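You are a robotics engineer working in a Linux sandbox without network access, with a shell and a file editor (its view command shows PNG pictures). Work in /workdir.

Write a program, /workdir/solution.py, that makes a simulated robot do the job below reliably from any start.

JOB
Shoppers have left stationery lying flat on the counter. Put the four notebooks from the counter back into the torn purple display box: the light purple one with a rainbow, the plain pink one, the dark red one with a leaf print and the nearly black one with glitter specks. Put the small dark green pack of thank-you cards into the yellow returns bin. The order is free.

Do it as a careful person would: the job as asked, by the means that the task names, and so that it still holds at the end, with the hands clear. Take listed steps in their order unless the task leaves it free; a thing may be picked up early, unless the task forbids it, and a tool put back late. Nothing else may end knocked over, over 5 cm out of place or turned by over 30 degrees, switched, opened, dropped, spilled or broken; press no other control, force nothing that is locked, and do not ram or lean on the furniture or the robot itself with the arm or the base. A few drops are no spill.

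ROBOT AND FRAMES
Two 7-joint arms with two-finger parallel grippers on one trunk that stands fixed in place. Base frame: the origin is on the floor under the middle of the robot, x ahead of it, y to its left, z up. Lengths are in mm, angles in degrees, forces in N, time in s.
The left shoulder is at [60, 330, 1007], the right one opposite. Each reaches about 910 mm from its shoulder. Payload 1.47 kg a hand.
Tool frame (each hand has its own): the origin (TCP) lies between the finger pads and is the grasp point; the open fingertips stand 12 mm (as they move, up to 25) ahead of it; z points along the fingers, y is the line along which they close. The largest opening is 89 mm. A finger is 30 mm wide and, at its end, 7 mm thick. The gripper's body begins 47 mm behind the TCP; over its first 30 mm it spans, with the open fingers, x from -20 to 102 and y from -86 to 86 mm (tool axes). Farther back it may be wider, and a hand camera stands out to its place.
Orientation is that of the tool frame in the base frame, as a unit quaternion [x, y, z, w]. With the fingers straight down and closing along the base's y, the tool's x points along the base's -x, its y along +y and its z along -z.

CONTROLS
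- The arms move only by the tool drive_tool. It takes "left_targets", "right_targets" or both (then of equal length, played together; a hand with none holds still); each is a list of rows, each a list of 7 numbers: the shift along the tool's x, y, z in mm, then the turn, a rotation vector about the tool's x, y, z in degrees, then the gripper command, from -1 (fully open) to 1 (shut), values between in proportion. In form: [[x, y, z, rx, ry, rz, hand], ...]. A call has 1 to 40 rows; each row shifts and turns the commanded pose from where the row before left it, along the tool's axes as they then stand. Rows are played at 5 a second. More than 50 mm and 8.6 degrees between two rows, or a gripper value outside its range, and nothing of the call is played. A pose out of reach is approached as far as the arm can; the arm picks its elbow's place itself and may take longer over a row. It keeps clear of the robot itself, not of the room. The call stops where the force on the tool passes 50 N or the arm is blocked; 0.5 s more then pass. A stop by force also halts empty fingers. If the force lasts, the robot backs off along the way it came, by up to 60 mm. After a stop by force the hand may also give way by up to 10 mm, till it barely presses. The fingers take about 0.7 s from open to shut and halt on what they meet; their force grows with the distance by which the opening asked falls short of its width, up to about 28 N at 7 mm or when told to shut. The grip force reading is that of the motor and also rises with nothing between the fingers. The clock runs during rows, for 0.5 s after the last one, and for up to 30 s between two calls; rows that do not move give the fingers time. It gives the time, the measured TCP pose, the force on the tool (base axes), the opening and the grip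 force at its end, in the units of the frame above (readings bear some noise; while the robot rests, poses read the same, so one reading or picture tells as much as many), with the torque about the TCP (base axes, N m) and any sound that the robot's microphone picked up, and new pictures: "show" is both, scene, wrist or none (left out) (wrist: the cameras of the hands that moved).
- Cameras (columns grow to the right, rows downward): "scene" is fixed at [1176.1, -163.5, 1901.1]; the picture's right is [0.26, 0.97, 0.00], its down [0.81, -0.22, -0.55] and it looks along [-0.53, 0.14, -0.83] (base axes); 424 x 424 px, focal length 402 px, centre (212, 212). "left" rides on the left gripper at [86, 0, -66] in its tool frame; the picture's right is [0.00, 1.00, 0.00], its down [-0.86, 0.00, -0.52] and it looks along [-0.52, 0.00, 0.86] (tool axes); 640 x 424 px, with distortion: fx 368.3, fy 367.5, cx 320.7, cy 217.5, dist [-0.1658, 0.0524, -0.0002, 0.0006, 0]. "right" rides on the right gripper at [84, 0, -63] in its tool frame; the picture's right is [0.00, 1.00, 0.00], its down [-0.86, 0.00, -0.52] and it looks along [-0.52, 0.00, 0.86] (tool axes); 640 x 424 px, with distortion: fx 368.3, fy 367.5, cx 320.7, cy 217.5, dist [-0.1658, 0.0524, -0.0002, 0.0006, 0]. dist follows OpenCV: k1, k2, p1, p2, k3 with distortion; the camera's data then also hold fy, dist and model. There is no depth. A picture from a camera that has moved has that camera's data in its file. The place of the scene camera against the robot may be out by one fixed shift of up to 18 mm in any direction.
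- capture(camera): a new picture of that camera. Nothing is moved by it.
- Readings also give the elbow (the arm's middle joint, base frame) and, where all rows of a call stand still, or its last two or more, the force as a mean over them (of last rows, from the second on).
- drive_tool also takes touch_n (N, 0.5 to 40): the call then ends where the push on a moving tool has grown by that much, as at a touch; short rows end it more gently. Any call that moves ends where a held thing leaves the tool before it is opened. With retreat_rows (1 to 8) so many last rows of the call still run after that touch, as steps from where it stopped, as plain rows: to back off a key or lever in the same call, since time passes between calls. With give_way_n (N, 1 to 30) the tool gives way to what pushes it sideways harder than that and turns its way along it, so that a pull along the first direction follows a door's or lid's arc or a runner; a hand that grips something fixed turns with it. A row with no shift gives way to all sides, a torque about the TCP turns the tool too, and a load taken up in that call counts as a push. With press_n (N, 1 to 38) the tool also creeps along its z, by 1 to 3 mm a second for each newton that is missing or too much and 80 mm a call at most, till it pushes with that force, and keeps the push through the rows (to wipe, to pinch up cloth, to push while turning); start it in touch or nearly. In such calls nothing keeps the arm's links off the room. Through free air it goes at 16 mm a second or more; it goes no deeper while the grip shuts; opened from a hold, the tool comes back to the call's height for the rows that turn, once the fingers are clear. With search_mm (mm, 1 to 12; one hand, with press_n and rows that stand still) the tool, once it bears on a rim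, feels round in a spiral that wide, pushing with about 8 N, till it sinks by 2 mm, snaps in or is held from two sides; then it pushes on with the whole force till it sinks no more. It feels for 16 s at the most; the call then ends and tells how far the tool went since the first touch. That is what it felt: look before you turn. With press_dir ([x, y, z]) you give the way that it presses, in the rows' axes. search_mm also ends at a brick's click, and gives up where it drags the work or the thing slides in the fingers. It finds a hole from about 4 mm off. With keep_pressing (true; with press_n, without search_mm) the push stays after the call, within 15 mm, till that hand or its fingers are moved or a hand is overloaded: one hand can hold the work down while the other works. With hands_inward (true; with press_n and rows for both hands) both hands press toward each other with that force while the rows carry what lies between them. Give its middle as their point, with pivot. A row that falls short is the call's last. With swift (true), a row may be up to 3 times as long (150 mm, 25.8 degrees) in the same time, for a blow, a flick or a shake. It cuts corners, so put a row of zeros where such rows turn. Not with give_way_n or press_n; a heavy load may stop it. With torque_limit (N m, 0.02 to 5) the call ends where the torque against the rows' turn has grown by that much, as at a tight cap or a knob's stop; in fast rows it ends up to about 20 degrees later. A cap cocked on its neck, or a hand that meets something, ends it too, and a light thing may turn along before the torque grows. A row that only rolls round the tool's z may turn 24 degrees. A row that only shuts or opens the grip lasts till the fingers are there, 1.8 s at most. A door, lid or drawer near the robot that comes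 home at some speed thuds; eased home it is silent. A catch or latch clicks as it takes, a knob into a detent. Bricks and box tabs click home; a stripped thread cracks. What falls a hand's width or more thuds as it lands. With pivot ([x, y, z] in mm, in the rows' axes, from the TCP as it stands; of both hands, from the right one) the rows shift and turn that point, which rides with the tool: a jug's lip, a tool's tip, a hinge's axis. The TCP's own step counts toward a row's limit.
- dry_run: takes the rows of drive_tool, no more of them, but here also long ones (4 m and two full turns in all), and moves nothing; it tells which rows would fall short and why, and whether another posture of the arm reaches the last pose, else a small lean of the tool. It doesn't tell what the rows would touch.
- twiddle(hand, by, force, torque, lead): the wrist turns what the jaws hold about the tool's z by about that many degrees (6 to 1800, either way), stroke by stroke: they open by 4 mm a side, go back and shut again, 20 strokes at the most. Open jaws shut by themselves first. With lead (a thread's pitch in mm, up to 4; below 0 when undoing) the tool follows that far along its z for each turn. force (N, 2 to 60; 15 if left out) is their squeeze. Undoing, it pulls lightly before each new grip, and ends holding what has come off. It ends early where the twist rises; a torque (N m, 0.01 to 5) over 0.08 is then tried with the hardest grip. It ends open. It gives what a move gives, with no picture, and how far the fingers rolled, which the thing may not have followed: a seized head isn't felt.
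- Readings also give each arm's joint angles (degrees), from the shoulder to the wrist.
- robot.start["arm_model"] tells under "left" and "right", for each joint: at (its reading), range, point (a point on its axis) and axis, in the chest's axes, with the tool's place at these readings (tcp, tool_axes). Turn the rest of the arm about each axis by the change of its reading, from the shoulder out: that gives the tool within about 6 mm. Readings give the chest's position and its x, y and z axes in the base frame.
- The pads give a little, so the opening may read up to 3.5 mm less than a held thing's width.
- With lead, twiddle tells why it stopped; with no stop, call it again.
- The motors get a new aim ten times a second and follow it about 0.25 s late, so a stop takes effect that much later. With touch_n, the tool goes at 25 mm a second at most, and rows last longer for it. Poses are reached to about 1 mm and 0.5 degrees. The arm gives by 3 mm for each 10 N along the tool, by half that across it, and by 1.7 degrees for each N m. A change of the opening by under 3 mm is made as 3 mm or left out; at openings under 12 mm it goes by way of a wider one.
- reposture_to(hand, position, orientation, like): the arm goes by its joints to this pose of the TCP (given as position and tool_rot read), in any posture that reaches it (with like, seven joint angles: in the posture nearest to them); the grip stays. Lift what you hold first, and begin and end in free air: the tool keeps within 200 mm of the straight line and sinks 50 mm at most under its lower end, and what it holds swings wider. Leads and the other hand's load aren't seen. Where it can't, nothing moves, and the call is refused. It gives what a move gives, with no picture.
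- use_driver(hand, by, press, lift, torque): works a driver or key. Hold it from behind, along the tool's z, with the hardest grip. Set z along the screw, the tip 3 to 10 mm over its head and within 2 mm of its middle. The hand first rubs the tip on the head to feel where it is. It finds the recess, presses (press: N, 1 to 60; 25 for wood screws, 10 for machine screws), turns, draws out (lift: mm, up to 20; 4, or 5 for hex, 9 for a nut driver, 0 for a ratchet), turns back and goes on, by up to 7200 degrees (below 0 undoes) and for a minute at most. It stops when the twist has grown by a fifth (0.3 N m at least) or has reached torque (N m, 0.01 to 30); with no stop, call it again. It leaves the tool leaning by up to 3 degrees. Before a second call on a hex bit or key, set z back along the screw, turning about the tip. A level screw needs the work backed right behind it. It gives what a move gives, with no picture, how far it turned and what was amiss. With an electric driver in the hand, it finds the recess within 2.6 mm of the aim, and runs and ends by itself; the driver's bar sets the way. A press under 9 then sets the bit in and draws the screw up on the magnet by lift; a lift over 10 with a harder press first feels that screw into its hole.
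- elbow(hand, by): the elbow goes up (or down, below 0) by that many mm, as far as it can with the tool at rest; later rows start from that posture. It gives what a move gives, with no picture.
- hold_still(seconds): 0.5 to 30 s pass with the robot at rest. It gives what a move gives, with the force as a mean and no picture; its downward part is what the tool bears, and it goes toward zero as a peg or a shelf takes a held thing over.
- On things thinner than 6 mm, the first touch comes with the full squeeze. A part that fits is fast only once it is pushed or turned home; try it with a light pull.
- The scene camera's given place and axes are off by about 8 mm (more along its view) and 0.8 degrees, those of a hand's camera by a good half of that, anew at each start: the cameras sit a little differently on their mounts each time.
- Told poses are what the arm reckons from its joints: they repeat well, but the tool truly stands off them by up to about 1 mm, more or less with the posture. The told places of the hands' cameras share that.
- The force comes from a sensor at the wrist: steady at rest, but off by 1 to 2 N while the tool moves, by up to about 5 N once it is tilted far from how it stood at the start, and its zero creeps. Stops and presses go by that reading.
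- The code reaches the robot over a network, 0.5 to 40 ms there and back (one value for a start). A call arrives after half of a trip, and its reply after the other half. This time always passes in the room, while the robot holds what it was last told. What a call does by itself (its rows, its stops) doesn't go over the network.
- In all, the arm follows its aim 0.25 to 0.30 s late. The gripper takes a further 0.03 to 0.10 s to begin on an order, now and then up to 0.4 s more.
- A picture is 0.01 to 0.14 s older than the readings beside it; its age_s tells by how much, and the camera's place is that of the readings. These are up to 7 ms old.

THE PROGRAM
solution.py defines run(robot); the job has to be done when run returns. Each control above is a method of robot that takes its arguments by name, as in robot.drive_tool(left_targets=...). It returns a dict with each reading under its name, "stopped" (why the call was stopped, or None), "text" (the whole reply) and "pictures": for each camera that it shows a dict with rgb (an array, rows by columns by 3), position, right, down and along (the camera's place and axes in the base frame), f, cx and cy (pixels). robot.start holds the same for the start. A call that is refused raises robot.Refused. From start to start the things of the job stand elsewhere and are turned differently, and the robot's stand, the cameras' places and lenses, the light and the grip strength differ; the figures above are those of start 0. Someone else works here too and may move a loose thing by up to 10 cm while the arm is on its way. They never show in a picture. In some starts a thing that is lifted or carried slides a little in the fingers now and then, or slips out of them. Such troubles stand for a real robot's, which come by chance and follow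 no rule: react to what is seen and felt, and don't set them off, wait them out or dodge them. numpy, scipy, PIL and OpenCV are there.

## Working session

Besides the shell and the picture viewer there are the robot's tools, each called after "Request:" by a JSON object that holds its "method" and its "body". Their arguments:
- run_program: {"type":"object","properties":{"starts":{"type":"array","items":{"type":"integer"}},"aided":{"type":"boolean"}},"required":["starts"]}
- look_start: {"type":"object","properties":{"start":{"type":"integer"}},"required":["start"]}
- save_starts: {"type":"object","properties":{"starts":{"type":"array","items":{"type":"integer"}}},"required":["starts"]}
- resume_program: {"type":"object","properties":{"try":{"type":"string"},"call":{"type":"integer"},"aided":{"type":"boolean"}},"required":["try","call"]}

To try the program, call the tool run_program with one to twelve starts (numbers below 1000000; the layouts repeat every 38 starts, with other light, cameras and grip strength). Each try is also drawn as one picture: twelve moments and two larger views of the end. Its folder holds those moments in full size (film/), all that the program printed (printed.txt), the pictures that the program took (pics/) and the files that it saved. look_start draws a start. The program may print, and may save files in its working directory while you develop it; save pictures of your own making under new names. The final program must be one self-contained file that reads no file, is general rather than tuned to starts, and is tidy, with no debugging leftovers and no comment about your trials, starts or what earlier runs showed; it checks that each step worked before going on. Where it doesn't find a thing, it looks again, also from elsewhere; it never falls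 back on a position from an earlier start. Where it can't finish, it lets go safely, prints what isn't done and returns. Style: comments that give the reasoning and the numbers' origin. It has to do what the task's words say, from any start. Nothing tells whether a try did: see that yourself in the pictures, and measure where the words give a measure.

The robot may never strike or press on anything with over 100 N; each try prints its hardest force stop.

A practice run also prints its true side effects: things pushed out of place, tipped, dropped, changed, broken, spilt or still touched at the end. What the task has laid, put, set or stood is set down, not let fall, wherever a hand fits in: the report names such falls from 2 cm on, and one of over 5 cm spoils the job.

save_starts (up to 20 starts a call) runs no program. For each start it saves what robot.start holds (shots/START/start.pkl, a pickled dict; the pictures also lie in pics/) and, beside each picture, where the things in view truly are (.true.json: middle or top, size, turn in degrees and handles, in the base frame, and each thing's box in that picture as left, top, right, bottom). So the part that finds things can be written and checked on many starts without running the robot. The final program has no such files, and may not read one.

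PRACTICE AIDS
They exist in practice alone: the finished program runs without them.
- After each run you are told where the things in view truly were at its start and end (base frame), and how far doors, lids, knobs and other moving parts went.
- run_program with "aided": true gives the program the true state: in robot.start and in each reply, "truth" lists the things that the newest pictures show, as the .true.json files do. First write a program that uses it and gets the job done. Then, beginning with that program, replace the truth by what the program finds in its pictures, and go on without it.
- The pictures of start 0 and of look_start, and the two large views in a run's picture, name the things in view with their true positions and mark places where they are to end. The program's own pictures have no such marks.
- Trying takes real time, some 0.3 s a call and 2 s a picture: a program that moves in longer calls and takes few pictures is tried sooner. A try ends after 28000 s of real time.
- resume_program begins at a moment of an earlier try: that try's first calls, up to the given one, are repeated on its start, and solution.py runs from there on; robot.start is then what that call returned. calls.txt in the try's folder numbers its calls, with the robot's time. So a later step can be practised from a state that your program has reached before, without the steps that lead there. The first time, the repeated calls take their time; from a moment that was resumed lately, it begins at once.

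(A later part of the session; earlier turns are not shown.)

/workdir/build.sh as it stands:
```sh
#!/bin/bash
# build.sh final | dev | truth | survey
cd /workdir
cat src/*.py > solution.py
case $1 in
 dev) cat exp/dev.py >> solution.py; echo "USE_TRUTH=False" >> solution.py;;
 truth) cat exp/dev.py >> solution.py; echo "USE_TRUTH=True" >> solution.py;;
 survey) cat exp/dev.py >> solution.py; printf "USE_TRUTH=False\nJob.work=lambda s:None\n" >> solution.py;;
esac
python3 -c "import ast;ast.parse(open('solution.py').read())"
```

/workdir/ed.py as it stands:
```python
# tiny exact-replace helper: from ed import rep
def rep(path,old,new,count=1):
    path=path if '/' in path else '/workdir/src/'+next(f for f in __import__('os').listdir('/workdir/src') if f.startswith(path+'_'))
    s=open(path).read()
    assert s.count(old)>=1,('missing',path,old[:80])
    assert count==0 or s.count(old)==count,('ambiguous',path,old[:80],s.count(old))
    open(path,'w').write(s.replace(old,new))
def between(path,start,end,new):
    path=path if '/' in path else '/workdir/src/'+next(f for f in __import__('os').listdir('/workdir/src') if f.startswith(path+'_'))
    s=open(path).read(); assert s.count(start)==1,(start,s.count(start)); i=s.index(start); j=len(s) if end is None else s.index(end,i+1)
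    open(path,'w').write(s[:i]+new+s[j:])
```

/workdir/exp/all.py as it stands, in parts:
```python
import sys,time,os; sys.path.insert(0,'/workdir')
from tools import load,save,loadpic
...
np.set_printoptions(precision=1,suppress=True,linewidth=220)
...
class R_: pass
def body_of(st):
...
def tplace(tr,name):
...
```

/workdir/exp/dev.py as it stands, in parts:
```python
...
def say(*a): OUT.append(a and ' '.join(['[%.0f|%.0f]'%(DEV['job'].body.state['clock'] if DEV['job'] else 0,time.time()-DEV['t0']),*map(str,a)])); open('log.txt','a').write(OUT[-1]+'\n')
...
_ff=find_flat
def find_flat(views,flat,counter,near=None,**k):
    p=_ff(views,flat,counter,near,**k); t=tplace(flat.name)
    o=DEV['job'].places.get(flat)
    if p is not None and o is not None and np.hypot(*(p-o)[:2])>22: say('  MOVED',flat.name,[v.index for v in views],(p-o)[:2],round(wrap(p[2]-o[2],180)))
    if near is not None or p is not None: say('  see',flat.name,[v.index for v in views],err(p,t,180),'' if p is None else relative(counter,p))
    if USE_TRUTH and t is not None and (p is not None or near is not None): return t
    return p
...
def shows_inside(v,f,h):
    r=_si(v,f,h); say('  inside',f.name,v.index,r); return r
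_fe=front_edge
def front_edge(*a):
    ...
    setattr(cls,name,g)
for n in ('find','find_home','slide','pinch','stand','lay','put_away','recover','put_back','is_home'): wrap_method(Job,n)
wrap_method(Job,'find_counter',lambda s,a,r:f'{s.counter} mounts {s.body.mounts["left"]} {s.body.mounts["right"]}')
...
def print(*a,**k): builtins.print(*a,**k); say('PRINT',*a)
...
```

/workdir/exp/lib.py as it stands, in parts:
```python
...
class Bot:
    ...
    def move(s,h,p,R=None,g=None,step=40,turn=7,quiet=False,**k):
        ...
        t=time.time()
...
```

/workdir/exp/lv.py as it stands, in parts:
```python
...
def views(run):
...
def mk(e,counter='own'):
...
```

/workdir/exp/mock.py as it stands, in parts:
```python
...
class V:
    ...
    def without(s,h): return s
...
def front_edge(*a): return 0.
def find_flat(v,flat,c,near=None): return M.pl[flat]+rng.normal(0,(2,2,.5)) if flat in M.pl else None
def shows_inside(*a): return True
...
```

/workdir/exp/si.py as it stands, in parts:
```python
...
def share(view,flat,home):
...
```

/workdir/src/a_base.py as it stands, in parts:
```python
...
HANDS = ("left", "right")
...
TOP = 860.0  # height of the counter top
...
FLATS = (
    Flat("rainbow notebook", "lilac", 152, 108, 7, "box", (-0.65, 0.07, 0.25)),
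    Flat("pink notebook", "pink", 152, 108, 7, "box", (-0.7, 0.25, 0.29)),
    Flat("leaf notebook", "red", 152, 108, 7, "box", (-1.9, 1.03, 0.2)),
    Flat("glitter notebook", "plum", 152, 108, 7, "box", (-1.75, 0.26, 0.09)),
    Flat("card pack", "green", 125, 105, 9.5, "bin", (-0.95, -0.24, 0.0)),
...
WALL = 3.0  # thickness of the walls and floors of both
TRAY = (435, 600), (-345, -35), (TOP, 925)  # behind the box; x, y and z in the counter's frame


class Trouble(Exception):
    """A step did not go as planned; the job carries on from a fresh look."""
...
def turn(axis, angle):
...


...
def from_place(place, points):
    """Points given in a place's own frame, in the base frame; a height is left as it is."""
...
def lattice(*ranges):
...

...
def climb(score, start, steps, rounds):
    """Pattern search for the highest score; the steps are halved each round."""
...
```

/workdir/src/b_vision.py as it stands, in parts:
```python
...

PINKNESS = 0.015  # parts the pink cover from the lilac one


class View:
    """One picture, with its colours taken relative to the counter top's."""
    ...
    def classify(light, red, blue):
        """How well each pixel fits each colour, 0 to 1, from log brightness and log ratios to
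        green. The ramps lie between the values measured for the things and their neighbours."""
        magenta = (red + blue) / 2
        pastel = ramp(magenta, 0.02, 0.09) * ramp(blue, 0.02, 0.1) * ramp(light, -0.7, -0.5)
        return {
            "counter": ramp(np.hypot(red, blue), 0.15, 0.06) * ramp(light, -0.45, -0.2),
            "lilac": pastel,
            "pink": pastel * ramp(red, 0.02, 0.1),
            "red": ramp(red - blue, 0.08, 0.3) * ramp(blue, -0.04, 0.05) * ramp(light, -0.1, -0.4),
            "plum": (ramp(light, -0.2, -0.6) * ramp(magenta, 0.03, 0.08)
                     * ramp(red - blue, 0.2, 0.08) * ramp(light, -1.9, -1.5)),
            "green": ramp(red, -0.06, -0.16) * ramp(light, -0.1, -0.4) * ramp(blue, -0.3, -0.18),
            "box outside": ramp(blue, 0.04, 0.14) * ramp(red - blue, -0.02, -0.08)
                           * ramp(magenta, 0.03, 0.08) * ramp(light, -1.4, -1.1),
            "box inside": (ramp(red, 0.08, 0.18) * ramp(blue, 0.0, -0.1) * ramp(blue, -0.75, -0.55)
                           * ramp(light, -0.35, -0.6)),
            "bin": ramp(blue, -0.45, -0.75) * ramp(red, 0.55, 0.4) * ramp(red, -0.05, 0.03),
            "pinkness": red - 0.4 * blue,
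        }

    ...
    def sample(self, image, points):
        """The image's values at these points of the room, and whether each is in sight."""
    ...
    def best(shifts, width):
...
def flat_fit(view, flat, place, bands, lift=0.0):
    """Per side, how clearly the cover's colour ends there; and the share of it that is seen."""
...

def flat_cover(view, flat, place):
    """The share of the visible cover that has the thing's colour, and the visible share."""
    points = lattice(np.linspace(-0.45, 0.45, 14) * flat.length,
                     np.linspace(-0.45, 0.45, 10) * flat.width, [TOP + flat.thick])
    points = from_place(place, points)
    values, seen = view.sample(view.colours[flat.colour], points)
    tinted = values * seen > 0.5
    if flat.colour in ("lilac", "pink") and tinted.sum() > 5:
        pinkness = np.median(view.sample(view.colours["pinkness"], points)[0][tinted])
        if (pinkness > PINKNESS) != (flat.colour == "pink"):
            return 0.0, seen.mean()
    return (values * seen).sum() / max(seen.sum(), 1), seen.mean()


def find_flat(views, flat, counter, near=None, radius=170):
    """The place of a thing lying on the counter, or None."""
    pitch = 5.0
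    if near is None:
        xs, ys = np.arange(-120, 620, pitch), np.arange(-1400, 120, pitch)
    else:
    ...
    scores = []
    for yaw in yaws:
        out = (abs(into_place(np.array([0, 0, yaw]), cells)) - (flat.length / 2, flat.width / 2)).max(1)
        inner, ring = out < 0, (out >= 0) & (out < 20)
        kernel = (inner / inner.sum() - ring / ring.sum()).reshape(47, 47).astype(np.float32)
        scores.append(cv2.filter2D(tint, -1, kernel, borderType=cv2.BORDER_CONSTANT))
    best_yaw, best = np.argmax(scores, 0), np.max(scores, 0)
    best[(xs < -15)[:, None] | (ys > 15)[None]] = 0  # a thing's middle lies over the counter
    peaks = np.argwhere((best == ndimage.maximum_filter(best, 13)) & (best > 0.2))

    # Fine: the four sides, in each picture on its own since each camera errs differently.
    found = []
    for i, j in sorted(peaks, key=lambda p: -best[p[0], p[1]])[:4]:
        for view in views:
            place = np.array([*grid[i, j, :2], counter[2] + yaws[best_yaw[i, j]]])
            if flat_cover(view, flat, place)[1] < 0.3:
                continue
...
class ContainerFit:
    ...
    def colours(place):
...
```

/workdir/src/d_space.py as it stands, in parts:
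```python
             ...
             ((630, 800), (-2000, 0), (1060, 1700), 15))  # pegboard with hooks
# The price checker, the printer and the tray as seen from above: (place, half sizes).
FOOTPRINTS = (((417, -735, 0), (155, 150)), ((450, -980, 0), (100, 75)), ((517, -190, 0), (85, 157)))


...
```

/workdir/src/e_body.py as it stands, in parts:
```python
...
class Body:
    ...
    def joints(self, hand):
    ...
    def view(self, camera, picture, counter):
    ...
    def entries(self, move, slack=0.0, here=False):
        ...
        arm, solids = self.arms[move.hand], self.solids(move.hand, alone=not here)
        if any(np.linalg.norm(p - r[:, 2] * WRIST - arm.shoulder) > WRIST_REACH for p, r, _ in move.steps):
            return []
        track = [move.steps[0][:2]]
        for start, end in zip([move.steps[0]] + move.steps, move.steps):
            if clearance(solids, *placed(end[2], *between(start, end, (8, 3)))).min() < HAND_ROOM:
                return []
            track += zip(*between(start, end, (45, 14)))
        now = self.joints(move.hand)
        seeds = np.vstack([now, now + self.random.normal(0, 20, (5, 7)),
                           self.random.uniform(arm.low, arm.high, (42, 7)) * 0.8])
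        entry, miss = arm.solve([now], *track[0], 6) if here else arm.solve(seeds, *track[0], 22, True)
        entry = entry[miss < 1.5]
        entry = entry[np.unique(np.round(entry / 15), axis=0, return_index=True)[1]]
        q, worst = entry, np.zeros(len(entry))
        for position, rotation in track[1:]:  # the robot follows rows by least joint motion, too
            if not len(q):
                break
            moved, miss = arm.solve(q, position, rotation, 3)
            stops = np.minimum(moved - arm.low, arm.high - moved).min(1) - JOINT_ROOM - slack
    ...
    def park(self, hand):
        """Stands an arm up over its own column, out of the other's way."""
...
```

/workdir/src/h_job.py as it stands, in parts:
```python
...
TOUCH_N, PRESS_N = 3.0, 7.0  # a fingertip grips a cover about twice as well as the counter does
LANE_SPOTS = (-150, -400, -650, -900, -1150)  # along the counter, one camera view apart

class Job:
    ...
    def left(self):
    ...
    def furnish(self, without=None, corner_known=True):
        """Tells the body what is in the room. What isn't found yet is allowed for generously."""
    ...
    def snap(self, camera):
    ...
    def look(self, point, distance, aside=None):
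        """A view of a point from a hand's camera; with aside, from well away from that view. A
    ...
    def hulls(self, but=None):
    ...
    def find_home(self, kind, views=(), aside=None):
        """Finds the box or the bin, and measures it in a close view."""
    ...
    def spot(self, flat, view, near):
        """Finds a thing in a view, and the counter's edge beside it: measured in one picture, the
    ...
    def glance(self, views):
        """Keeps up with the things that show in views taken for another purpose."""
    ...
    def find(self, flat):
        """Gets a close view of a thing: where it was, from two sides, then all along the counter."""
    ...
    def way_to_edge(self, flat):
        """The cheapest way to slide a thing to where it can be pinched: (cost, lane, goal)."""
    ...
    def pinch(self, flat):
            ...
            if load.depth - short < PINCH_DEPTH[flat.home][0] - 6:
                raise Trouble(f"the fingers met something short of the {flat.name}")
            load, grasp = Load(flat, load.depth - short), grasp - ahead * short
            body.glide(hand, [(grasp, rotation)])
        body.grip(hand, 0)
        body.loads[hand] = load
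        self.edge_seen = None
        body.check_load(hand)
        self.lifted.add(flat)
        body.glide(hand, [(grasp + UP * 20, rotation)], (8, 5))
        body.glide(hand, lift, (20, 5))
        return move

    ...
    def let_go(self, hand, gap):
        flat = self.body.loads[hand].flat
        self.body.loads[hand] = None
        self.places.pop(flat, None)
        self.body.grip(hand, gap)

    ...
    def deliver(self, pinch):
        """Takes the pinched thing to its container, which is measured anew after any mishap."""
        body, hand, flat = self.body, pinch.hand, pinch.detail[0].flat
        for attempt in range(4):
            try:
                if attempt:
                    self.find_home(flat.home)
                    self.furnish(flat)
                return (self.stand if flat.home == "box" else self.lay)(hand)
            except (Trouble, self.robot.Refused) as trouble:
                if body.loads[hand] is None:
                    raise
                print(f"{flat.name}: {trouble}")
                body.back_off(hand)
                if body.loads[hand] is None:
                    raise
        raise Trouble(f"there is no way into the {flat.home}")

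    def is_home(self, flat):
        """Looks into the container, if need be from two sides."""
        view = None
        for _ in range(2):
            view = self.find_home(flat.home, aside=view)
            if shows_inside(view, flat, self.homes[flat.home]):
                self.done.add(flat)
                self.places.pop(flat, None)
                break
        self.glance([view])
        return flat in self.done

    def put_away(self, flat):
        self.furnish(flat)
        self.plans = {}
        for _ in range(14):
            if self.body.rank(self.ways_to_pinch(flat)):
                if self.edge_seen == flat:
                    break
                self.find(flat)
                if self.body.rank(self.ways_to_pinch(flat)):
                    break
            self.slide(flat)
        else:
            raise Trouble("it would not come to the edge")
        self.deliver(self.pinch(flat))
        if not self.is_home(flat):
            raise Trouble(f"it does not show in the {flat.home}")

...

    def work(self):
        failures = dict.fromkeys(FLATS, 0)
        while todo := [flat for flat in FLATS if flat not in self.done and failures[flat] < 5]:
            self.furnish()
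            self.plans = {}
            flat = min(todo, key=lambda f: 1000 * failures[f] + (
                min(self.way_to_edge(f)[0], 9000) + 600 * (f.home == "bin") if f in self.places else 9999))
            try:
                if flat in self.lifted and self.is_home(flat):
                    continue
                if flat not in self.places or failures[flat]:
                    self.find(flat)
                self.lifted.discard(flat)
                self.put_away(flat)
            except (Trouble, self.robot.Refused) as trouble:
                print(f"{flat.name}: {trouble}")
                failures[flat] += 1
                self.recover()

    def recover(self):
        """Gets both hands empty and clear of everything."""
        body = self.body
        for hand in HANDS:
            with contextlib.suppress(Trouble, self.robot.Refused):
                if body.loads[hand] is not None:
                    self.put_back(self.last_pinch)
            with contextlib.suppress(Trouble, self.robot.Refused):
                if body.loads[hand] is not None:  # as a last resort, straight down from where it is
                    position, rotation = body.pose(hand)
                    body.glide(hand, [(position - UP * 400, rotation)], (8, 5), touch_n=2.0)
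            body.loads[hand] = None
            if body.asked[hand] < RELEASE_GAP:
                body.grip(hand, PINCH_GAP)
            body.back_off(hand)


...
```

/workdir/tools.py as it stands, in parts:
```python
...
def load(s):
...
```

```bash
cd /workdir && sed -n '8,20p' runs/015_start15/log.txt | cut -c1-150; cat > /tmp/t.py <<'EOF'
exec(open('/workdir/exp/lv.py').read())
st,tr=load(15)
for f in FLATS: print(f.name,tplace(tr,f.name))
L=views('015_start15'); V=[mk(e,L[8]['counter']) for e in L[:8]]; C=L[8]['counter']
f=FLATS[0]
for i,v in enumerate(V):
    for p in (np.array([256.1,139.6,126.2]),tplace(tr,f.name)):
        print(i,np.round(flat_cover(v,f,p),2).tolist(),np.round(flat_fit(v,f,p,(3,5))[0],2).tolist(),end=' | ')
    pts=from_place(np.array([256.1,139.6,126.2]),lattice(np.linspace(-60,60,8),np.linspace(-40,40,6),[867])); a,s=v.sample(v.colours['pinkness'],pts); print(np.round(np.median(a[s>.9]),3) if (s>.9).any() else '')
EOF
OMP_NUM_THREADS=1 python3 /tmp/t.py
```

```text
[15|25] find_home bin call 12
[15|27]   see bin [0, 1, 3, 2, 4, 5] [746.9  16.1 203.3]
[18|29]   begin -> right cost 0 q [ 41.6  35.6 -28.8  50.6  20.4  66.3  -7.8] 
[18|30]   see bin [7] [732.4  33.1 210.1]
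[18|31]   see rainbow notebook [0, 1, 3, 2, 4, 5, 6, 7] [256.1 139.6 126.2] [ 61.9 -69.8  80.9]
[18|31]   see pink notebook [0, 1, 3, 2, 4, 5, 6, 7] [254.5 138.  126.5] [ 59.6 -69.8  81.2]
[18|32]   see leaf notebook [0, 1, 3, 2, 4, 5, 6, 7] [ 571.6 -122.4   45. ] [  97.6 -478.4   -0.3]
[18|32]   see glitter notebook [0, 1, 3, 2, 4, 5, 6, 7] [ 678.3 -228.3   45. ] [  97.3 -628.7   -0.3]
[18|32]   see card pack [0, 1, 3, 2, 4, 5, 6, 7] [ 822.1 -250.7  132.5] [ 182.6 -746.6   87.2]
[18|47] put_away leaf notebook call 15
[18|50] slide leaf notebook call 15
[31|63]   begin -> right cost 241 q [ 45.   18.5 -30.5  83.2   9.2  80.8  59.4] [  50. -465.  -60.]
[31|64]   see leaf notebook [8] [ 573.1 -115.3   45.2] [ 103.6 -474.4   -0. ]
rainbow notebook [455.  12. -51.]
pink notebook [257. 144. -54.]
leaf notebook [ 573. -120.   45.]
glitter notebook [ 679. -226.   45.]
card pack [ 825. -249.  132.]
0 [0.0, 0.7099999785423279] [0.0, 0.0, 0.0, -0.0] | 0 [0.019999999552965164, 1.0] [0.0, -0.05000000074505806, -0.009999999776482582, 0.0] | -0.0
1 [0.949999988079071, 0.4399999976158142] [0.0, 0.0, 0.6700000166893005, 0.30000001192092896] | 1 [0.8299999833106995, 1.0] [0.9800000190734863, 0.9399999976158142, 0.699999988079071, 0.8299999833106995] | -0.04
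2 [1.0, 0.49000000953674316] [0.0, 0.0, 0.9700000286102295, 0.6600000262260437] | 2 [0.7400000095367432, 1.0] [0.5799999833106995, 0.9700000286102295, 1.0, 0.3700000047683716] | -0.064
3 [0.8999999761581421, 1.0] [0.38999998569488525, 0.6399999856948853, 0.699999988079071, 0.1899999976158142] | 3 [0.8199999928474426, 0.8700000047683716] [0.1599999964237213, 0.9200000166893005, 0.6800000071525574, 0.6200000047683716] | -0.05
4 [0.9399999976158142, 1.0] [0.8100000023841858, 0.8399999737739563, 1.0, 1.0] | 4 [0.0, 0.42] [0.7300000190734863, 0.15000000596046448, 0.15000000596046448, 0.20000000298023224] | 0.016
5 [0.8899999856948853, 1.0] [0.009999999776482582, 0.8399999737739563, 0.5, 0.9900000095367432] | 5 [0.7900000214576721, 1.0] [0.7200000286102295, 0.8899999856948853, 0.15000000596046448, 0.17000000178813934] | -0.015
6 [0.0, 0.07] [0.0, 0.0, 0.0, 0.23000000417232513] | 6 [0.8999999761581421, 0.5400000214576721] [0.20000000298023224, 0.9800000190734863, 0.0, 0.0] | 0.048
7 [0.0, 0.0] [0.0, 0.0, 0.0, 0.0] | 7 [0.9200000166893005, 0.25] [0.1899999976158142, 0.6600000262260437, 0.0, 0.0] | 
```

```bash
cd /workdir && cat > /tmp/t.py <<'EOF'
exec(open('/workdir/exp/lv.py').read())
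import glob
R=[]
def cue(tag,v,tr):
    for k,f in enumerate(FLATS[:2]):
        p=tplace(tr,f.name)
        pts=from_place(p,lattice(np.linspace(-.42,.42,40)*152,np.linspace(-.42,.42,28)*108,[867]))
        a,s=v.sample(v.logs,pts); ok=s>.99
        if ok.mean()<0.55: continue
        r,g,b=a[ok].T; r=r-g; b=b-g
        t=v.sample(v.colours['lilac'],pts)[0][ok]>.5
        if t.mean()<.5: continue
        pk=np.median((r-.4*b)[t]); clip=(v.sample(v.cam['rgb'].max(2).astype(np.float32),pts)[0][ok]>250).mean()
        R.append((k,v.on_hand,ok.mean(),pk,(b<-0.08).mean(),clip,np.median(r[t]),np.median(b[t]),tag))
for n in range(38):
    st,tr=load(n); b=body_of(st)
    for c in('left','right'): cue(f'{n}{c[0]}',b.view(c,st['pictures'][c],None),tr)
for d in sorted(glob.glob('/workdir/runs/01[45]*')):
    run=d.split('/')[-1]; L=views(run); st,tr=load(int(run.split('start')[1]))
    for i in range(3,8): cue(f'{run[9:]}v{i}',mk(L[i]),tr)
for k in (0,1):
    A=[r for r in R if r[0]==k]; print(FLATS[k].name,len(A))
    for j,nm in ((3,'pinkness'),(4,'yellow')):
        print('  ',nm,np.round(np.percentile([r[j] for r in A],(0,5,25,50,75,95,100)),3).tolist())
    S=sorted(A,key=lambda r:r[3] if k else -r[3])[:7]
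    for r in S: print('     ',r[-1],*['%.3f'%x for x in r[2:-1]])
EOF
OMP_NUM_THREADS=1 python3 /tmp/t.py
```

```text
rainbow notebook 103
   pinkness [-0.251, -0.098, -0.091, -0.086, -0.08, -0.072, -0.049]
   yellow [0.0, 0.007, 0.024, 0.028, 0.03, 0.034, 0.052]
      32l 1.000 -0.049 0.029 0.649 0.022 0.190
      26l 1.000 -0.056 0.014 0.987 0.011 0.170
      15l 1.000 -0.068 0.007 0.971 0.016 0.210
      4v5 1.000 -0.070 0.016 0.000 0.028 0.246
      16v4 1.000 -0.072 0.029 0.000 0.038 0.278
      34l 1.000 -0.072 0.026 0.846 0.020 0.231
      4r 1.000 -0.073 0.000 0.930 0.007 0.192
pink notebook 76
   pinkness [-0.122, 0.008, 0.045, 0.056, 0.062, 0.073, 0.084]
   yellow [0.0, 0.0, 0.0, 0.0, 0.0, 0.0, 0.0]
      0v4 1.000 -0.122 0.000 0.000 0.062 0.459
      15v3 1.000 -0.058 0.000 1.000 0.014 0.181
      15r 0.577 -0.056 0.000 0.983 0.044 0.254
      15v5 1.000 -0.008 0.000 0.989 0.096 0.260
      26l 1.000 0.013 0.000 0.968 0.100 0.217
      15v4 1.000 0.016 0.000 1.000 0.101 0.213
      4v4 0.999 0.019 0.000 0.370 0.129 0.277
```

```bash
cd /workdir && cat > /tmp/t.py <<'EOF'
exec(open('/workdir/exp/lv.py').read())
import glob
R=[]
def cue(tag,v,tr):
    for k,f in enumerate(FLATS[:2]):
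        p=tplace(tr,f.name); g0=FLATS[0]
        for bands, steps in (((7,14,22), (12, 12, 3)),((3, 7, 12), (6, 6, 3)), ((1, 2, 4), (1.6, 1.6, 1.2))):
            p, q = climb(lambda p: flat_fit(v, g0, p, bands)[0].sum(), p, steps, 3)
        if flat_fit(v,g0,p,(3,5))[0].mean()<0.55: continue
        pts=from_place(p,lattice(np.linspace(-.42,.42,40)*152,np.linspace(-.42,.42,28)*108,[867]))
        a,s=v.sample(v.logs,pts); ok=s>.99
        if ok.mean()<0.55: continue
        r,g,b=a[ok].T; r=r-g; b=b-g
        t=v.sample(v.colours['lilac'],pts)[0][ok]>.5
        if t.mean()<.5: continue
        R.append((k,v.on_hand,ok.mean(),np.median((r-.4*b)[t]),(b<-0.08).mean(),(b<0).mean(),np.median(r[t]),np.median(b[t]),tag))
for n in range(38):
    st,tr=load(n); b=body_of(st); cue(f'{n}',b.view('scene',st['pictures']['scene'],None),tr)
for k in (0,1):
    A=[r for r in R if r[0]==k]; print(FLATS[k].name,len(A))
    for j,nm in ((3,'pinkness'),(4,'yellow'),(5,'y0')):
        print('  ',nm,np.round(np.percentile([r[j] for r in A],(0,5,25,50,75,95,100)),3).tolist())
EOF
OMP_NUM_THREADS=1 python3 /tmp/t.py
```

```text
rainbow notebook 19
   pinkness [-0.093, -0.093, -0.086, -0.078, -0.075, -0.066, -0.058]
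   yellow [0.0, 0.0, 0.0, 0.0, 0.013, 0.022, 0.028]
   y0 [0.003, 0.011, 0.032, 0.038, 0.045, 0.047, 0.048]
pink notebook 7
   pinkness [0.037, 0.039, 0.046, 0.05, 0.058, 0.065, 0.068]
   yellow [0.0, 0.0, 0.0, 0.0, 0.0, 0.0, 0.0]
   y0 [0.0, 0.0, 0.0, 0.0, 0.0, 0.0, 0.0]
```

```bash
cd /workdir && cat > /tmp/e2.py <<'EOF'
import sys; sys.path.insert(0,'/workdir')
from ed import *
rep('b','''PINKNESS = 0.015  # parts the pink cover from the lilac one


''','')
rep('b','''            "pinkness": red - 0.4 * blue,
''','')
between('b','def flat_cover','def find_flat','''def flat_cover(view, flat, place):
    """The share of the visible cover that has the thing's colour, and the visible share."""
    points = lattice(np.linspace(-0.43, 0.43, 36) * flat.length,
                     np.linspace(-0.43, 0.43, 26) * flat.width, [TOP + flat.thick])
    points = from_place(place, points)
    values, seen = view.sample(view.colours[flat.colour], points)
    tinted = values * seen > 0.5
    if flat.colour in ("lilac", "pink") and tinted.sum() > 20:
        # Their hues measure 0.05 and -0.08, but a bright light takes the pink down to -0.06;
        # the rainbow's yellow tells them apart even then.
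        red, green, blue = view.sample(view.logs, points)[0].T
        hue = np.median((red - green - 0.4 * (blue - green))[tinted])
        yellow = np.mean((blue < green - 0.03)[seen > 0.5])
        if (hue - 3 * yellow > -0.062) != (flat.colour == "pink"):
            return 0.0, seen.mean()
    return (values * seen).sum() / max(seen.sum(), 1), seen.mean()


''')
rep('b','''    peaks = np.argwhere(''','''    for (x, y, _), half in FOOTPRINTS:  # the goods in the tray have like colours
        best[(abs(xs - x) < half[0])[:, None] & (abs(ys - y) < half[1])] = 0
    peaks = np.argwhere(''')
rep('d','''# The price checker, the printer and the tray as seen from above: (place, half sizes).
FOOTPRINTS = (((417, -735, 0), (155, 150)), ((450, -980, 0), (100, 75)), ((517, -190, 0), (85, 157)))
''','')
rep('a','''TRAY = (435, 600), (-345, -35), (TOP, 925)  # behind the box; x, y and z in the counter's frame
''','''TRAY = (435, 600), (-345, -35), (TOP, 925)  # behind the box; x, y and z in the counter's frame
# The price checker, the printer and the tray from above: (place in that frame, half sizes).
FOOTPRINTS = (((417, -735, 0), (155, 150)), ((450, -980, 0), (100, 75)), ((517, -190, 0), (85, 157)))
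''')

rep('h','''        self.lifted.add(flat)
''','''        self.lifted.add(flat)
        del self.places[flat]
''')
rep('h','''        flat = self.body.loads[hand].flat
        self.body.loads[hand] = None
        self.places.pop(flat, None)
''','''        self.body.loads[hand] = None
''')
rep('h','''                    self.find_home(flat.home)
                    self.furnish(flat)
''','''                    self.find_home(flat.home)
''')
between('h','    def is_home','    def put_away','''    def is_home(self, flat):
        """Looks into the container and round it, if need be from two sides."""
        view = None
        for _ in range(2):
            view = self.find_home(flat.home, aside=view)
            self.places.pop(flat, None)
            self.glance([view])
            if flat in self.places:
                return False
            if shows_inside(view, flat, self.homes[flat.home]):
                self.done.add(flat)
                self.shunned = []
                return True
        return False

    def strays(self):
        """The last check: things that were counted as put away but lie on the counter after all."""
        for hand in HANDS:
            self.body.park(hand)
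        overview = self.snap("scene").without(self.hulls())
        for flat in FLATS:
            near = find_flat([overview], flat, self.counter)
            if near is not None and self.spot(flat, self.look(near, 300), near):
                self.done.remove(flat)
                self.lifted.discard(flat)
        return self.left()

''')
between('h','    def work(self):','    def recover','''    def effort(self, flat):
        """What is easiest to get to the edge goes first, which clears the way for the rest."""
        if flat not in self.places:  # one that has slipped may lie in the way, so it is looked for now
            return 0 if flat in self.lifted else 9999
        return min(self.way_to_edge(flat)[0], 9000) + 600 * (flat.home == "bin")

    def work(self):
        """Each thing gets two tries in a row, then the others have their turn."""
        failures = dict.fromkeys(FLATS, 0)
        while todo := [flat for flat in self.left() or self.strays() if failures[flat] < TRIES]:
            self.furnish()
            self.plans = {}
            flat = min(todo, key=lambda f: (failures[f] // 2, self.effort(f)))
            try:
                if flat not in self.places and (flat in self.lifted or failures[flat]) and self.is_home(flat):
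                    continue
                if flat not in self.places or failures[flat]:
                    self.find(flat)
                self.put_away(flat)
            except (Trouble, self.robot.Refused) as trouble:
                print(f"{flat.name}: {trouble}")
                failures[flat] += 1
                self.recover()

''')
rep('h','''LANE_SPOTS =''','''TRIES = 8  # for each thing
LANE_SPOTS =''')
rep('exp/dev.py',"_fe=front_edge","""_hs=has_shifted
def has_shifted(*a):
    r=_hs(*a); say('  shifted',a[2],a[0].index,a[1].index,'MOVED' if r else 'no'); return r
_fe=front_edge""")
rep('exp/dev.py',"'put_back','is_home')","'put_back','is_home','strays')")
EOF
python3 /tmp/e2.py && sed -i 's/^def find_flat(v,flat,c,near=None): return M.pl\[flat\]/def find_flat(v,flat,c,near=None): return M.pl[flat]/' exp/mock.py && OMP_NUM_THREADS=1 python3 exp/mock.py 6 2>&1 | tail -5; ./build.sh dev; ls exp | tr '\n' ' '
```

```text
leaf notebook: no arm has a way to do this step
6 done 5 {'begin': 28, 'route_t': 3.1, 'slide': 8, 'pinch': 6, 'stand': 4, 'carry': ['88/171/81/0.2/0', '81/170/129/0.0/0', '79/170/90/0.1/0', '81/171/129/0.1/0', '70/304/174/0.9/1'], 'recover': 1, 'find': 1, 'lay': 1} clock 297 calls 157 cpu 91
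all.py cmap.py col.py ct.py ct2.py ctest.py d1.py d2.py d3.py d4.py dbg.py dev.py feas.py fing.py hop_exp.py ktest.py lib.py lv.py mock.py ov.py ov2.py ov3.py p16.py rim.py rim2.py rim3.py room.py si.py si2.py si3.py survey_exp.py sv.py vmap.py vtest.py x1.py x2.py x3.py x4.py x5.py 
```

```bash
cd /workdir && cat > /tmp/e3.py <<'EOF'
import sys; sys.path.insert(0,'/workdir')
from ed import *
rep('e','''        now = self.joints(move.hand)
        seeds = np.vstack([now, now + self.random.normal(0, 20, (5, 7)),
                           self.random.uniform(arm.low, arm.high, (42, 7)) * 0.8])
''','''        now, random = self.joints(move.hand), np.random.default_rng(0)  # like questions, like answers
        seeds = np.vstack([now, now + random.normal(0, 20, (5, 7)),
                           random.uniform(arm.low, arm.high, (50, 7)) * 0.8])
''')
EOF
python3 /tmp/e3.py; cat > /tmp/t.py <<'EOF'
exec(open('/workdir/exp/lv.py').read())
for n in (0,1,2,3,4,16,26,33):
    st,tr=load(n); b=body_of(st); pic=st['pictures']['scene']; v=b.view('scene',pic,None); out=[]
    for k in('box','bin'):
        p=tplace(tr,k); s=''
        for d in ((0,0),(2,0),(0,2),(5,0),(0,5),(12,0),(0,12),(25,25)):
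            im=cv2.warpAffine(pic['rgb'],np.float32([[1,0,d[0]],[0,1,d[1]]]),(424,424))
            im=np.clip(im+np.random.normal(0,2,im.shape),0,255).astype(np.uint8)
            s+='X' if has_shifted(v,b.view('scene',dict(pic,rgb=im),None),k,p) else '.'
        out.append(s)
    print(n,out)
EOF
OMP_NUM_THREADS=1 python3 /tmp/t.py; ./build.sh dev
```

```text
0 ['...XXXXX', '...XXXXX']
1 ['...XXXXX', '...XXXXX']
2 ['...XXXXX', '...XXXXX']
3 ['...XXXXX', '...XXXXX']
4 ['...XXXXX', '...XXXXX']
16 ['...XXXXX', '...XXXXX']
26 ['...XXXXX', '...XXXXX']
33 ['..XXXXXX', '...XXXXX']
```

Request:
{"method": "run_program", "body": {"starts": [6,7,8,12,13,14]}}

```text
start 6: the program ran to its end; ended at 544 s after 440 calls; force stops 0; side effects: notebook on the floor; notebook was dropped, not set down; rainbow notebook was let fall 84 cm into its place; picture: runs/021_start6/film.png
truly, at the start (base frame, mm): rainbow notebook middle [390.0, 249.0, 863.0], turned -6.0 degrees; torn display box top [611.0, 310.0, 863.0], turned -90.0 degrees; plain notebook middle [352.0, 438.0, 863.0], turned -120.0 degrees; leaf notebook middle [337.0, 64.0, 863.0], turned -4.0 degrees; glitter notebook middle [359.0, -123.0, 863.0], turned 13.0 degrees; small thank-you card pack middle [347.0, -483.0, 865.0], turned 8.0 degrees; returns bin middle [714.0, 53.0, 902.0], turned 3.0 degrees; price checker switch middle [556.0, -113.0, 899.0], turned to 12.0 degrees (shut -12.0, open 12.0); void key middle [556.0, -190.0, 898.0], slid to -0.0 (shut 0.0, open 3.0); clear key middle [556.0, -250.0, 898.0], slid to -0.0 (shut 0.0, open 3.0)
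truly, at the end (base frame, mm): torn display box top [611.0, 310.0, 863.0], turned -90.0 degrees; plain notebook middle [607.0, 405.0, 937.0], turned -176.0 degrees; leaf notebook middle [624.0, 215.0, 936.0], turned -178.0 degrees; glitter notebook middle [616.0, 392.0, 936.0], turned -176.0 degrees; small thank-you card pack middle [717.0, 89.0, 868.0], turned -7.0 degrees; returns bin middle [714.0, 55.0, 902.0], turned 3.0 degrees
truly, parts that move: price checker switch turns from -12 (shut) to 12 (open) degrees: 12 at the start, 12 to 12 on the way, 12 at the end; void key slides from 0 (shut) to 3 (open) mm: -0 at the start, -0 to -0 on the way, -0 at the end; clear key slides from 0 (shut) to 3 (open) mm: -0 at the start, -0 to -0 on the way, -0 at the end; torn box flap turns from 88 (shut) to 0 (open) degrees: -0 at the start, -0 to -0 on the way, -0 at the end; top stock chest drawer slides from 0 (shut) to 615 (open) mm: 0 at the start, 0 to 0 on the way, 0 at the end; second stock chest drawer slides from 0 (shut) to 615 (open) mm: 0 at the start, 0 to 0 on the way, 0 at the end; print key slides from 0 (shut) to 3 (open) mm: -0 at the start, -0 to -0 on the way, -0 at the end; label printer lid turns from 0 (shut) to 110 (open) degrees: -0 at the start, -0 to -0 on the way, -0 at the end
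rainbow notebook: the rainbow notebook is not to be seen on the counter
rainbow notebook: the rainbow notebook is not to be seen on the counter
rainbow notebook: the rainbow notebook is not to be seen on the counter
rainbow notebook: the rainbow notebook is not to be seen on the counter
rainbow notebook: the rainbow notebook is not to be seen on the counter
rainbow notebook: the rainbow notebook is not to be seen on the counter
rainbow notebook: the rainbow notebook is not to be seen on the counter
rainbow notebook: the rainbow notebook is not to be seen on the counter
Not done: the rainbow notebook is not in the box.

start 7: the program ran to its end; ended at 432 s after 254 calls; force stops 0; side effects: none; picture: runs/021_start7/film.png
truly, at the start (base frame, mm): rainbow notebook middle [339.0, 129.0, 863.0], turned -31.0 degrees; torn display box top [611.0, 210.0, 863.0], turned -90.0 degrees; plain notebook middle [343.0, 359.0, 863.0], turned -67.0 degrees; leaf notebook middle [370.0, -40.0, 863.0], turned -90.0 degrees; glitter notebook middle [370.0, -190.0, 863.0], turned -90.0 degrees; small thank-you card pack middle [509.0, -538.0, 865.0], turned 140.0 degrees; returns bin middle [561.0, -47.0, 902.0], turned -93.0 degrees; torn box flap middle [505.0, 202.0, 870.0], turned to -0.0 degrees (shut 88.0, open 0.0); torn display box middle [610.0, 210.0, 944.0], turned -90.0 degrees
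truly, at the end (base frame, mm): rainbow notebook middle [612.0, 111.0, 937.0], turned 2.0 degrees; torn display box top [611.0, 210.0, 863.0], turned -90.0 degrees; plain notebook middle [615.0, 122.0, 936.0], turned -178.0 degrees; leaf notebook middle [609.0, 291.0, 935.0], turned -175.0 degrees; glitter notebook middle [610.0, 304.0, 937.0], turned -175.0 degrees; small thank-you card pack middle [603.0, -40.0, 868.0], turned -91.0 degrees; returns bin middle [562.0, -47.0, 902.0], turned -93.0 degrees
truly, parts that move: torn box flap turns from 88 (shut) to 0 (open) degrees: -0 at the start, -0 to -0 on the way, -0 at the end; price checker switch turns from -12 (shut) to 12 (open) degrees: 12 at the start, 12 to 12 on the way, 12 at the end; void key slides from 0 (shut) to 3 (open) mm: -0 at the start, -0 to -0 on the way, -0 at the end; clear key slides from 0 (shut) to 3 (open) mm: -0 at the start, -0 to -0 on the way, -0 at the end; top stock chest drawer slides from 0 (shut) to 615 (open) mm: 0 at the start, 0 to 0 on the way, 0 at the end; second stock chest drawer slides from 0 (shut) to 615 (open) mm: 0 at the start, 0 to 0 on the way, 0 at the end; left counter cupboard door turns from 0 (shut) to 108 (open) degrees: 0 at the start, 0 to 0 on the way, 0 at the end; print key slides from 0 (shut) to 3 (open) mm: -0 at the start, -0 to -0 on the way, -0 at the end

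start 8: the program ran to its end; ended at 507 s after 292 calls; force stops 0; side effects: none; picture: runs/021_start8/film.png
truly, at the start (base frame, mm): rainbow notebook middle [318.0, 196.0, 863.0], turned -89.0 degrees; torn display box top [561.0, 260.0, 863.0], turned -90.0 degrees; plain notebook middle [285.0, 415.0, 863.0], turned 143.0 degrees; leaf notebook middle [320.0, 10.0, 863.0], turned -90.0 degrees; glitter notebook middle [324.0, -150.0, 863.0], turned -43.0 degrees; small thank-you card pack middle [416.0, -523.0, 865.0], turned 35.0 degrees; returns bin middle [621.0, -6.0, 902.0], turned 179.0 degrees; torn box flap middle [455.0, 252.0, 870.0], turned to -0.0 degrees (shut 88.0, open 0.0); torn display box middle [560.0, 260.0, 944.0], turned -90.0 degrees; price checker switch middle [506.0, -163.0, 899.0], turned to 12.0 degrees (shut -12.0, open 12.0)
truly, at the end (base frame, mm): rainbow notebook middle [574.0, 172.0, 936.0], turned -178.0 degrees; torn display box top [561.0, 260.0, 863.0], turned -90.0 degrees; plain notebook middle [555.0, 160.0, 937.0], turned -178.0 degrees; leaf notebook middle [565.0, 350.0, 936.0], turned -175.0 degrees; glitter notebook middle [571.0, 340.0, 935.0], turned -175.0 degrees; small thank-you card pack middle [611.0, 32.0, 868.0], turned -1.0 degrees; returns bin middle [621.0, -5.0, 902.0], turned 179.0 degrees
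truly, parts that move: torn box flap turns from 88 (shut) to 0 (open) degrees: -0 at the start, -0 to -0 on the way, -0 at the end; price checker switch turns from -12 (shut) to 12 (open) degrees: 12 at the start, 12 to 12 on the way, 12 at the end; void key slides from 0 (shut) to 3 (open) mm: -0 at the start, -0 to -0 on the way, -0 at the end; clear key slides from 0 (shut) to 3 (open) mm: -0 at the start, -0 to -0 on the way, -0 at the end; second stock chest drawer slides from 0 (shut) to 615 (open) mm: 0 at the start, 0 to 0 on the way, 0 at the end; top stock chest drawer slides from 0 (shut) to 615 (open) mm: 0 at the start, 0 to 0 on the way, 0 at the end; print key slides from 0 (shut) to 3 (open) mm: -0 at the start, -0 to -0 on the way, -0 at the end; label printer lid turns from 0 (shut) to 110 (open) degrees: -0 at the start, -0 to -0 on the way, -0 at the end
leaf notebook: the leaf notebook is not in the left hand
card pack: the card pack is not in the right hand

start 12: the program ran to its end; ended at 721 s after 516 calls; force stops 0; side effects: notebook on the floor; picture: runs/021_start12/film.png
truly, at the start (base frame, mm): rainbow notebook middle [310.0, 270.0, 863.0], turned -90.0 degrees; torn display box top [522.0, 395.0, 863.0], turned -100.0 degrees; plain notebook middle [282.0, 412.0, 863.0], turned 84.0 degrees; leaf notebook middle [271.0, 99.0, 863.0], turned -178.0 degrees; glitter notebook middle [377.0, -75.0, 863.0], turned 93.0 degrees; small thank-you card pack middle [316.0, -439.0, 865.0], turned -110.0 degrees; returns bin middle [560.0, 97.0, 902.0], turned -1.0 degrees; price checker switch middle [506.0, -63.0, 899.0], turned to 12.0 degrees (shut -12.0, open 12.0); void key middle [506.0, -140.0, 898.0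], slid to -0.0 (shut 0.0, open 3.0); clear key middle [506.0, -200.0, 898.0], slid to -0.0 (shut 0.0, open 3.0); torn display box middle [521.0, 395.0, 944.0], turned -100.0 degrees; torn box flap middle [416.0, 404.0, 870.0], turned to -0.0 degrees (shut 88.0, open 0.0)
truly, at the end (base frame, mm): rainbow notebook middle [534.0, 487.0, 937.0], turned 174.0 degrees; torn display box top [522.0, 395.0, 863.0], turned -99.0 degrees; plain notebook middle [499.0, 298.0, 937.0], turned -8.0 degrees; leaf notebook middle [265.0, 769.0, 3.0], turned -157.0 degrees; glitter notebook middle [517.0, 310.0, 935.0], turned -8.0 degrees; small thank-you card pack middle [565.0, 140.0, 868.0], turned -2.0 degrees; returns bin middle [560.0, 98.0, 902.0], turned -1.0 degrees
truly, parts that move: price checker switch turns from -12 (shut) to 12 (open) degrees: 12 at the start, 12 to 12 on the way, 12 at the end; void key slides from 0 (shut) to 3 (open) mm: -0 at the start, -0 to -0 on the way, -0 at the end; clear key slides from 0 (shut) to 3 (open) mm: -0 at the start, -0 to -0 on the way, -0 at the end; torn box flap turns from 88 (shut) to 0 (open) degrees: -0 at the start, -0 to -0 on the way, -0 at the end; top stock chest drawer slides from 0 (shut) to 615 (open) mm: 0 at the start, 0 to 0 on the way, 0 at the end; second stock chest drawer slides from 0 (shut) to 615 (open) mm: 0 at the start, 0 to 0 on the way, 0 at the end; left counter cupboard door turns from 0 (shut) to 108 (open) degrees: 0 at the start, 0 to 0 on the way, 0 at the end; label printer lid turns from 0 (shut) to 110 (open) degrees: -0 at the start, -0 to -0 on the way, -0 at the end
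rainbow notebook: no arm has a way to do this step
leaf notebook: the leaf notebook is not in the left hand
leaf notebook: the leaf notebook is not to be seen on the counter
glitter notebook: the glitter notebook is not in the left hand
leaf notebook: the leaf notebook is not to be seen on the counter
leaf notebook: the leaf notebook is not to be seen on the counter
leaf notebook: the leaf notebook is not to be seen on the counter
leaf notebook: the leaf notebook is not to be seen on the counter
leaf notebook: the leaf notebook is not to be seen on the counter
leaf notebook: the leaf notebook is not to be seen on the counter
Not done: the leaf notebook is not in the box.

start 13: the program ran to its end; ended at 458 s after 306 calls; force stops 0; side effects: card pack on the floor; card pack was dropped, not set down; small thank-you card pack was let fall 85 cm into its place; picture: runs/021_start13/film.png
truly, at the start (base frame, mm): rainbow notebook middle [494.0, 37.0, 863.0], turned -82.0 degrees; torn display box top [602.0, 263.0, 863.0], turned -45.0 degrees; plain notebook middle [320.0, 165.0, 863.0], turned -68.0 degrees; leaf notebook middle [608.0, -85.0, 863.0], turned -45.0 degrees; glitter notebook middle [690.0, -195.0, 863.0], turned 140.0 degrees; small thank-you card pack middle [858.0, -360.0, 865.0], turned 53.0 degrees; returns bin middle [764.0, 71.0, 902.0], turned -45.0 degrees
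truly, at the end (base frame, mm): rainbow notebook middle [666.0, 203.0, 936.0], turned -134.0 degrees; torn display box top [602.0, 262.0, 863.0], turned -45.0 degrees; plain notebook middle [674.0, 194.0, 937.0], turned 47.0 degrees; leaf notebook middle [659.0, 210.0, 935.0], turned 46.0 degrees; glitter notebook middle [537.0, 326.0, 936.0], turned -131.0 degrees; returns bin middle [764.0, 71.0, 902.0], turned -45.0 degrees
truly, parts that move: torn box flap turns from 88 (shut) to 0 (open) degrees: -0 at the start, -0 to -0 on the way, -0 at the end; price checker switch turns from -12 (shut) to 12 (open) degrees: 12 at the start, 12 to 12 on the way, 12 at the end; void key slides from 0 (shut) to 3 (open) mm: -0 at the start, -0 to -0 on the way, -0 at the end; clear key slides from 0 (shut) to 3 (open) mm: -0 at the start, -0 to -0 on the way, -0 at the end; top stock chest drawer slides from 0 (shut) to 615 (open) mm: 0 at the start, 0 to 0 on the way, 0 at the end; second stock chest drawer slides from 0 (shut) to 615 (open) mm: 0 at the start, 0 to 0 on the way, 0 at the end; left counter cupboard door turns from 0 (shut) to 108 (open) degrees: 0 at the start, 0 to 0 on the way, 0 at the end; right counter cupboard door turns from 0 (shut) to 108 (open) degrees: 0 at the start, 0 to 0 on the way, 0 at the end
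card pack: the card pack is not in the right hand
card pack: the card pack is not to be seen on the counter
card pack: no arm has a way to do this step
card pack: no arm has a way to do this step
card pack: no arm has a way to do this step
card pack: no arm has a way to do this step
card pack: no arm has a way to do this step
card pack: no arm has a way to do this step
Not done: the card pack is not in the bin.

start 14: the program ran to its end; ended at 524 s after 339 calls; force stops 0; side effects: none; picture: runs/021_start14/film.png
truly, at the start (base frame, mm): rainbow notebook middle [440.0, 21.0, 863.0], turned -32.0 degrees; torn display box top [566.0, 227.0, 863.0], turned -45.0 degrees; plain notebook middle [295.0, 124.0, 863.0], turned 93.0 degrees; leaf notebook middle [547.0, -131.0, 863.0], turned 115.0 degrees; glitter notebook middle [714.0, -237.0, 863.0], turned -60.0 degrees; small thank-you card pack middle [851.0, -350.0, 865.0], turned -179.0 degrees; returns bin middle [774.0, 79.0, 902.0], turned 144.0 degrees
truly, at the end (base frame, mm): rainbow notebook middle [643.0, 161.0, 937.0], turned -134.0 degrees; torn display box top [569.0, 229.0, 863.0], turned -45.0 degrees; plain notebook middle [509.0, 301.0, 937.0], turned 49.0 degrees; leaf notebook middle [633.0, 188.0, 934.0], turned -134.0 degrees; glitter notebook middle [620.0, 157.0, 936.0], turned -134.0 degrees; small thank-you card pack middle [797.0, 118.0, 868.0], turned 144.0 degrees; returns bin middle [776.0, 80.0, 902.0], turned 144.0 degrees
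truly, parts that move: torn box flap turns from 88 (shut) to 0 (open) degrees: -0 at the start, -0 to -0 on the way, -0 at the end; price checker switch turns from -12 (shut) to 12 (open) degrees: 12 at the start, 12 to 12 on the way, 12 at the end; void key slides from 0 (shut) to 3 (open) mm: -0 at the start, -0 to -0 on the way, -0 at the end; clear key slides from 0 (shut) to 3 (open) mm: -0 at the start, -0 to -0 on the way, -0 at the end; top stock chest drawer slides from 0 (shut) to 615 (open) mm: 0 at the start, 0 to 0 on the way, 0 at the end; second stock chest drawer slides from 0 (shut) to 615 (open) mm: 0 at the start, 0 to 0 on the way, 0 at the end; left counter cupboard door turns from 0 (shut) to 108 (open) degrees: 0 at the start, 0 to 0 on the way, 0 at the end; print key slides from 0 (shut) to 3 (open) mm: -0 at the start, -0 to -0 on the way, -0 at the end
leaf notebook: the leaf notebook is not in the left hand
leaf notebook: the leaf notebook is not to be seen on the counter
card pack: no arm has a way to do this step
card pack: no arm has a way to do this step
```

```bash
cd /workdir && for s in 6:rainbow; do n=${s%:*}; k=$(grep -n "PRINT" runs/021_start$n/log.txt | head -1 | cut -d: -f1); p=$(head -$k runs/021_start$n/log.txt | grep -n "put_away" | tail -1 | cut -d: -f1); sed -n "${p},$((p+24))p" runs/021_start$n/log.txt | cut -c1-150; done; grep SOUND runs/021_start*/log.txt | cut -c1-170; for n in 12 13; do echo == $n; grep -B9 -m1 "is not in the" runs/021_start$n/log.txt | cut -c1-170; done
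```

```text
[86|151] put_away rainbow notebook call 52
[86|152] slide rainbow notebook call 52
[102|167]   begin -> right cost 45 q [ 10.8  28.9  59.   86.2 -20.6  61.2 -14. ] [  24.1 -270.    60. ]
[102|168]   see rainbow notebook [16] [393.1 249.5  82.8] [ 118.2 -286.7   82.8]
[102|168]   edge -2.5
[108|173]   glide touch_n touched off [-0.1 -0.4 11.6] F [0.2, 0.2, 0.9] gap 88.8
[110|177]   glide press_n  off [-0.5  1.4 -4.3] F [-0.1, -0.7, 5.6] gap 88.8
[110|179]   SOUND heard: thud
[114|181]   see rainbow notebook [17] NONE 
[114|181] find rainbow notebook call 62
[115|183]   begin -> right cost 0 q [ 29.3   2.9  39.6 111.2  -3.1  35.4   2. ] 
[115|184]   see rainbow notebook [18] NONE 
[117|186]   begin -> right cost 120 q [ 37.5 -31.9  28.1 136.5  36.2  24.  -26.6] 
[117|187]   see rainbow notebook [19] NONE 
[117|187]   MOVED leaf notebook [20] [-28.7  10. ] 0
[117|187]   see leaf notebook [20] [312.1  74.2  86.6] [  39.6 -461.9   86.5]
[117|187]   see glitter notebook [20] [ 337.2 -116.7  103.8] [  64.6 -652.8  103.8]
[117|188]   see card pack [20] [ 330.  -482.     7.8] [   57.3 -1018.1     7.8]
[117|188]   see leaf notebook [21] [312.5  74.2  86.6] [  40.  -461.9   86.5]
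[117|188]   see glitter notebook [21] [ 337.2 -116.3  103.8] [  64.6 -652.4  103.8]
[117|188]   see card pack [21] [ 330.  -482.     7.8] [   57.3 -1018.1     7.8]
[124|194]   begin -> left cost 0 q [  4.6 -35.5 -21.3 113.5  11.7  80.3 -51.7] 
[124|194]   MOVED leaf notebook [22] [27.7 -8.4] 0
[124|194]   see leaf notebook [22] [340.2  65.8  86.3] [  67.7 -470.3   86.2]
[126|196]   begin -> left cost 0 q [ 22.1 -24.4 -10.3 107.   22.1  81.7 -60.3] 
runs/021_start12/log.txt:[273|401]   SOUND heard: thud
runs/021_start13/log.txt:[369|484]   SOUND heard: thud, thud
runs/021_start6/log.txt:[110|179]   SOUND heard: thud
== 12
[251|373]   see leaf notebook [30] [239.7 222.4  62.3] [  22.3 -362.2   62.2]
[251|373]   edge 0.5
[251|373] pinch leaf notebook call 127
[260|381]   begin -> left cost 0 q [ 42.7  36.7  54.5 122.3 -32.2 133.2 -81.3] (np.int64(32), -29)
[261|383]   see leaf notebook [31] [238.9 217.4  61.4] [  21.  -367.2   61.3]
[265|386]   glide touch_n  off [ 0.1 -0.3  0.3] F [-1.0, -0.7, -0.7] gap 40.3
[269|391] stand left call 139
[273|401]   STOP reposture_to stopped (left hand): the held thing left the tool; the commanded pose is now the measured one
[273|401]   SOUND heard: thud
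[276|402] PRINT leaf notebook: the leaf notebook is not in the left hand
== 13
[363|475]   glide press_n  off [1.4 0.8 0. ] F [1.3, 0.8, 5.2] gap 88.7
[366|478]   see card pack [43] [ 833.  -419.2   75. ] [  24.4 -869.    29.7]
[366|478]   edge -1.0
[366|478] pinch card pack call 224
[369|484]   hop deviates right [ 25.3  54.9 -37.2 116.5  15.7 -67.4 114.6] [  31.3    0.1  -30.2    1.3 -179.1  111.9 -166.2] 5.1s
[369|484]   SOUND heard: thud, thud
[374|484]   begin -> right cost 0 q [  56.6   55.   -67.4  117.8 -163.4   44.5  -51.6] (np.int64(24), -36)
[375|485]   see card pack [44] NONE 
[379|488]   glide touch_n  off [ 0.1  1.  -0. ] F [-0.1, -2.2, -0.5] gap 39.7
[380|489] PRINT card pack: the card pack is not in the right hand
```

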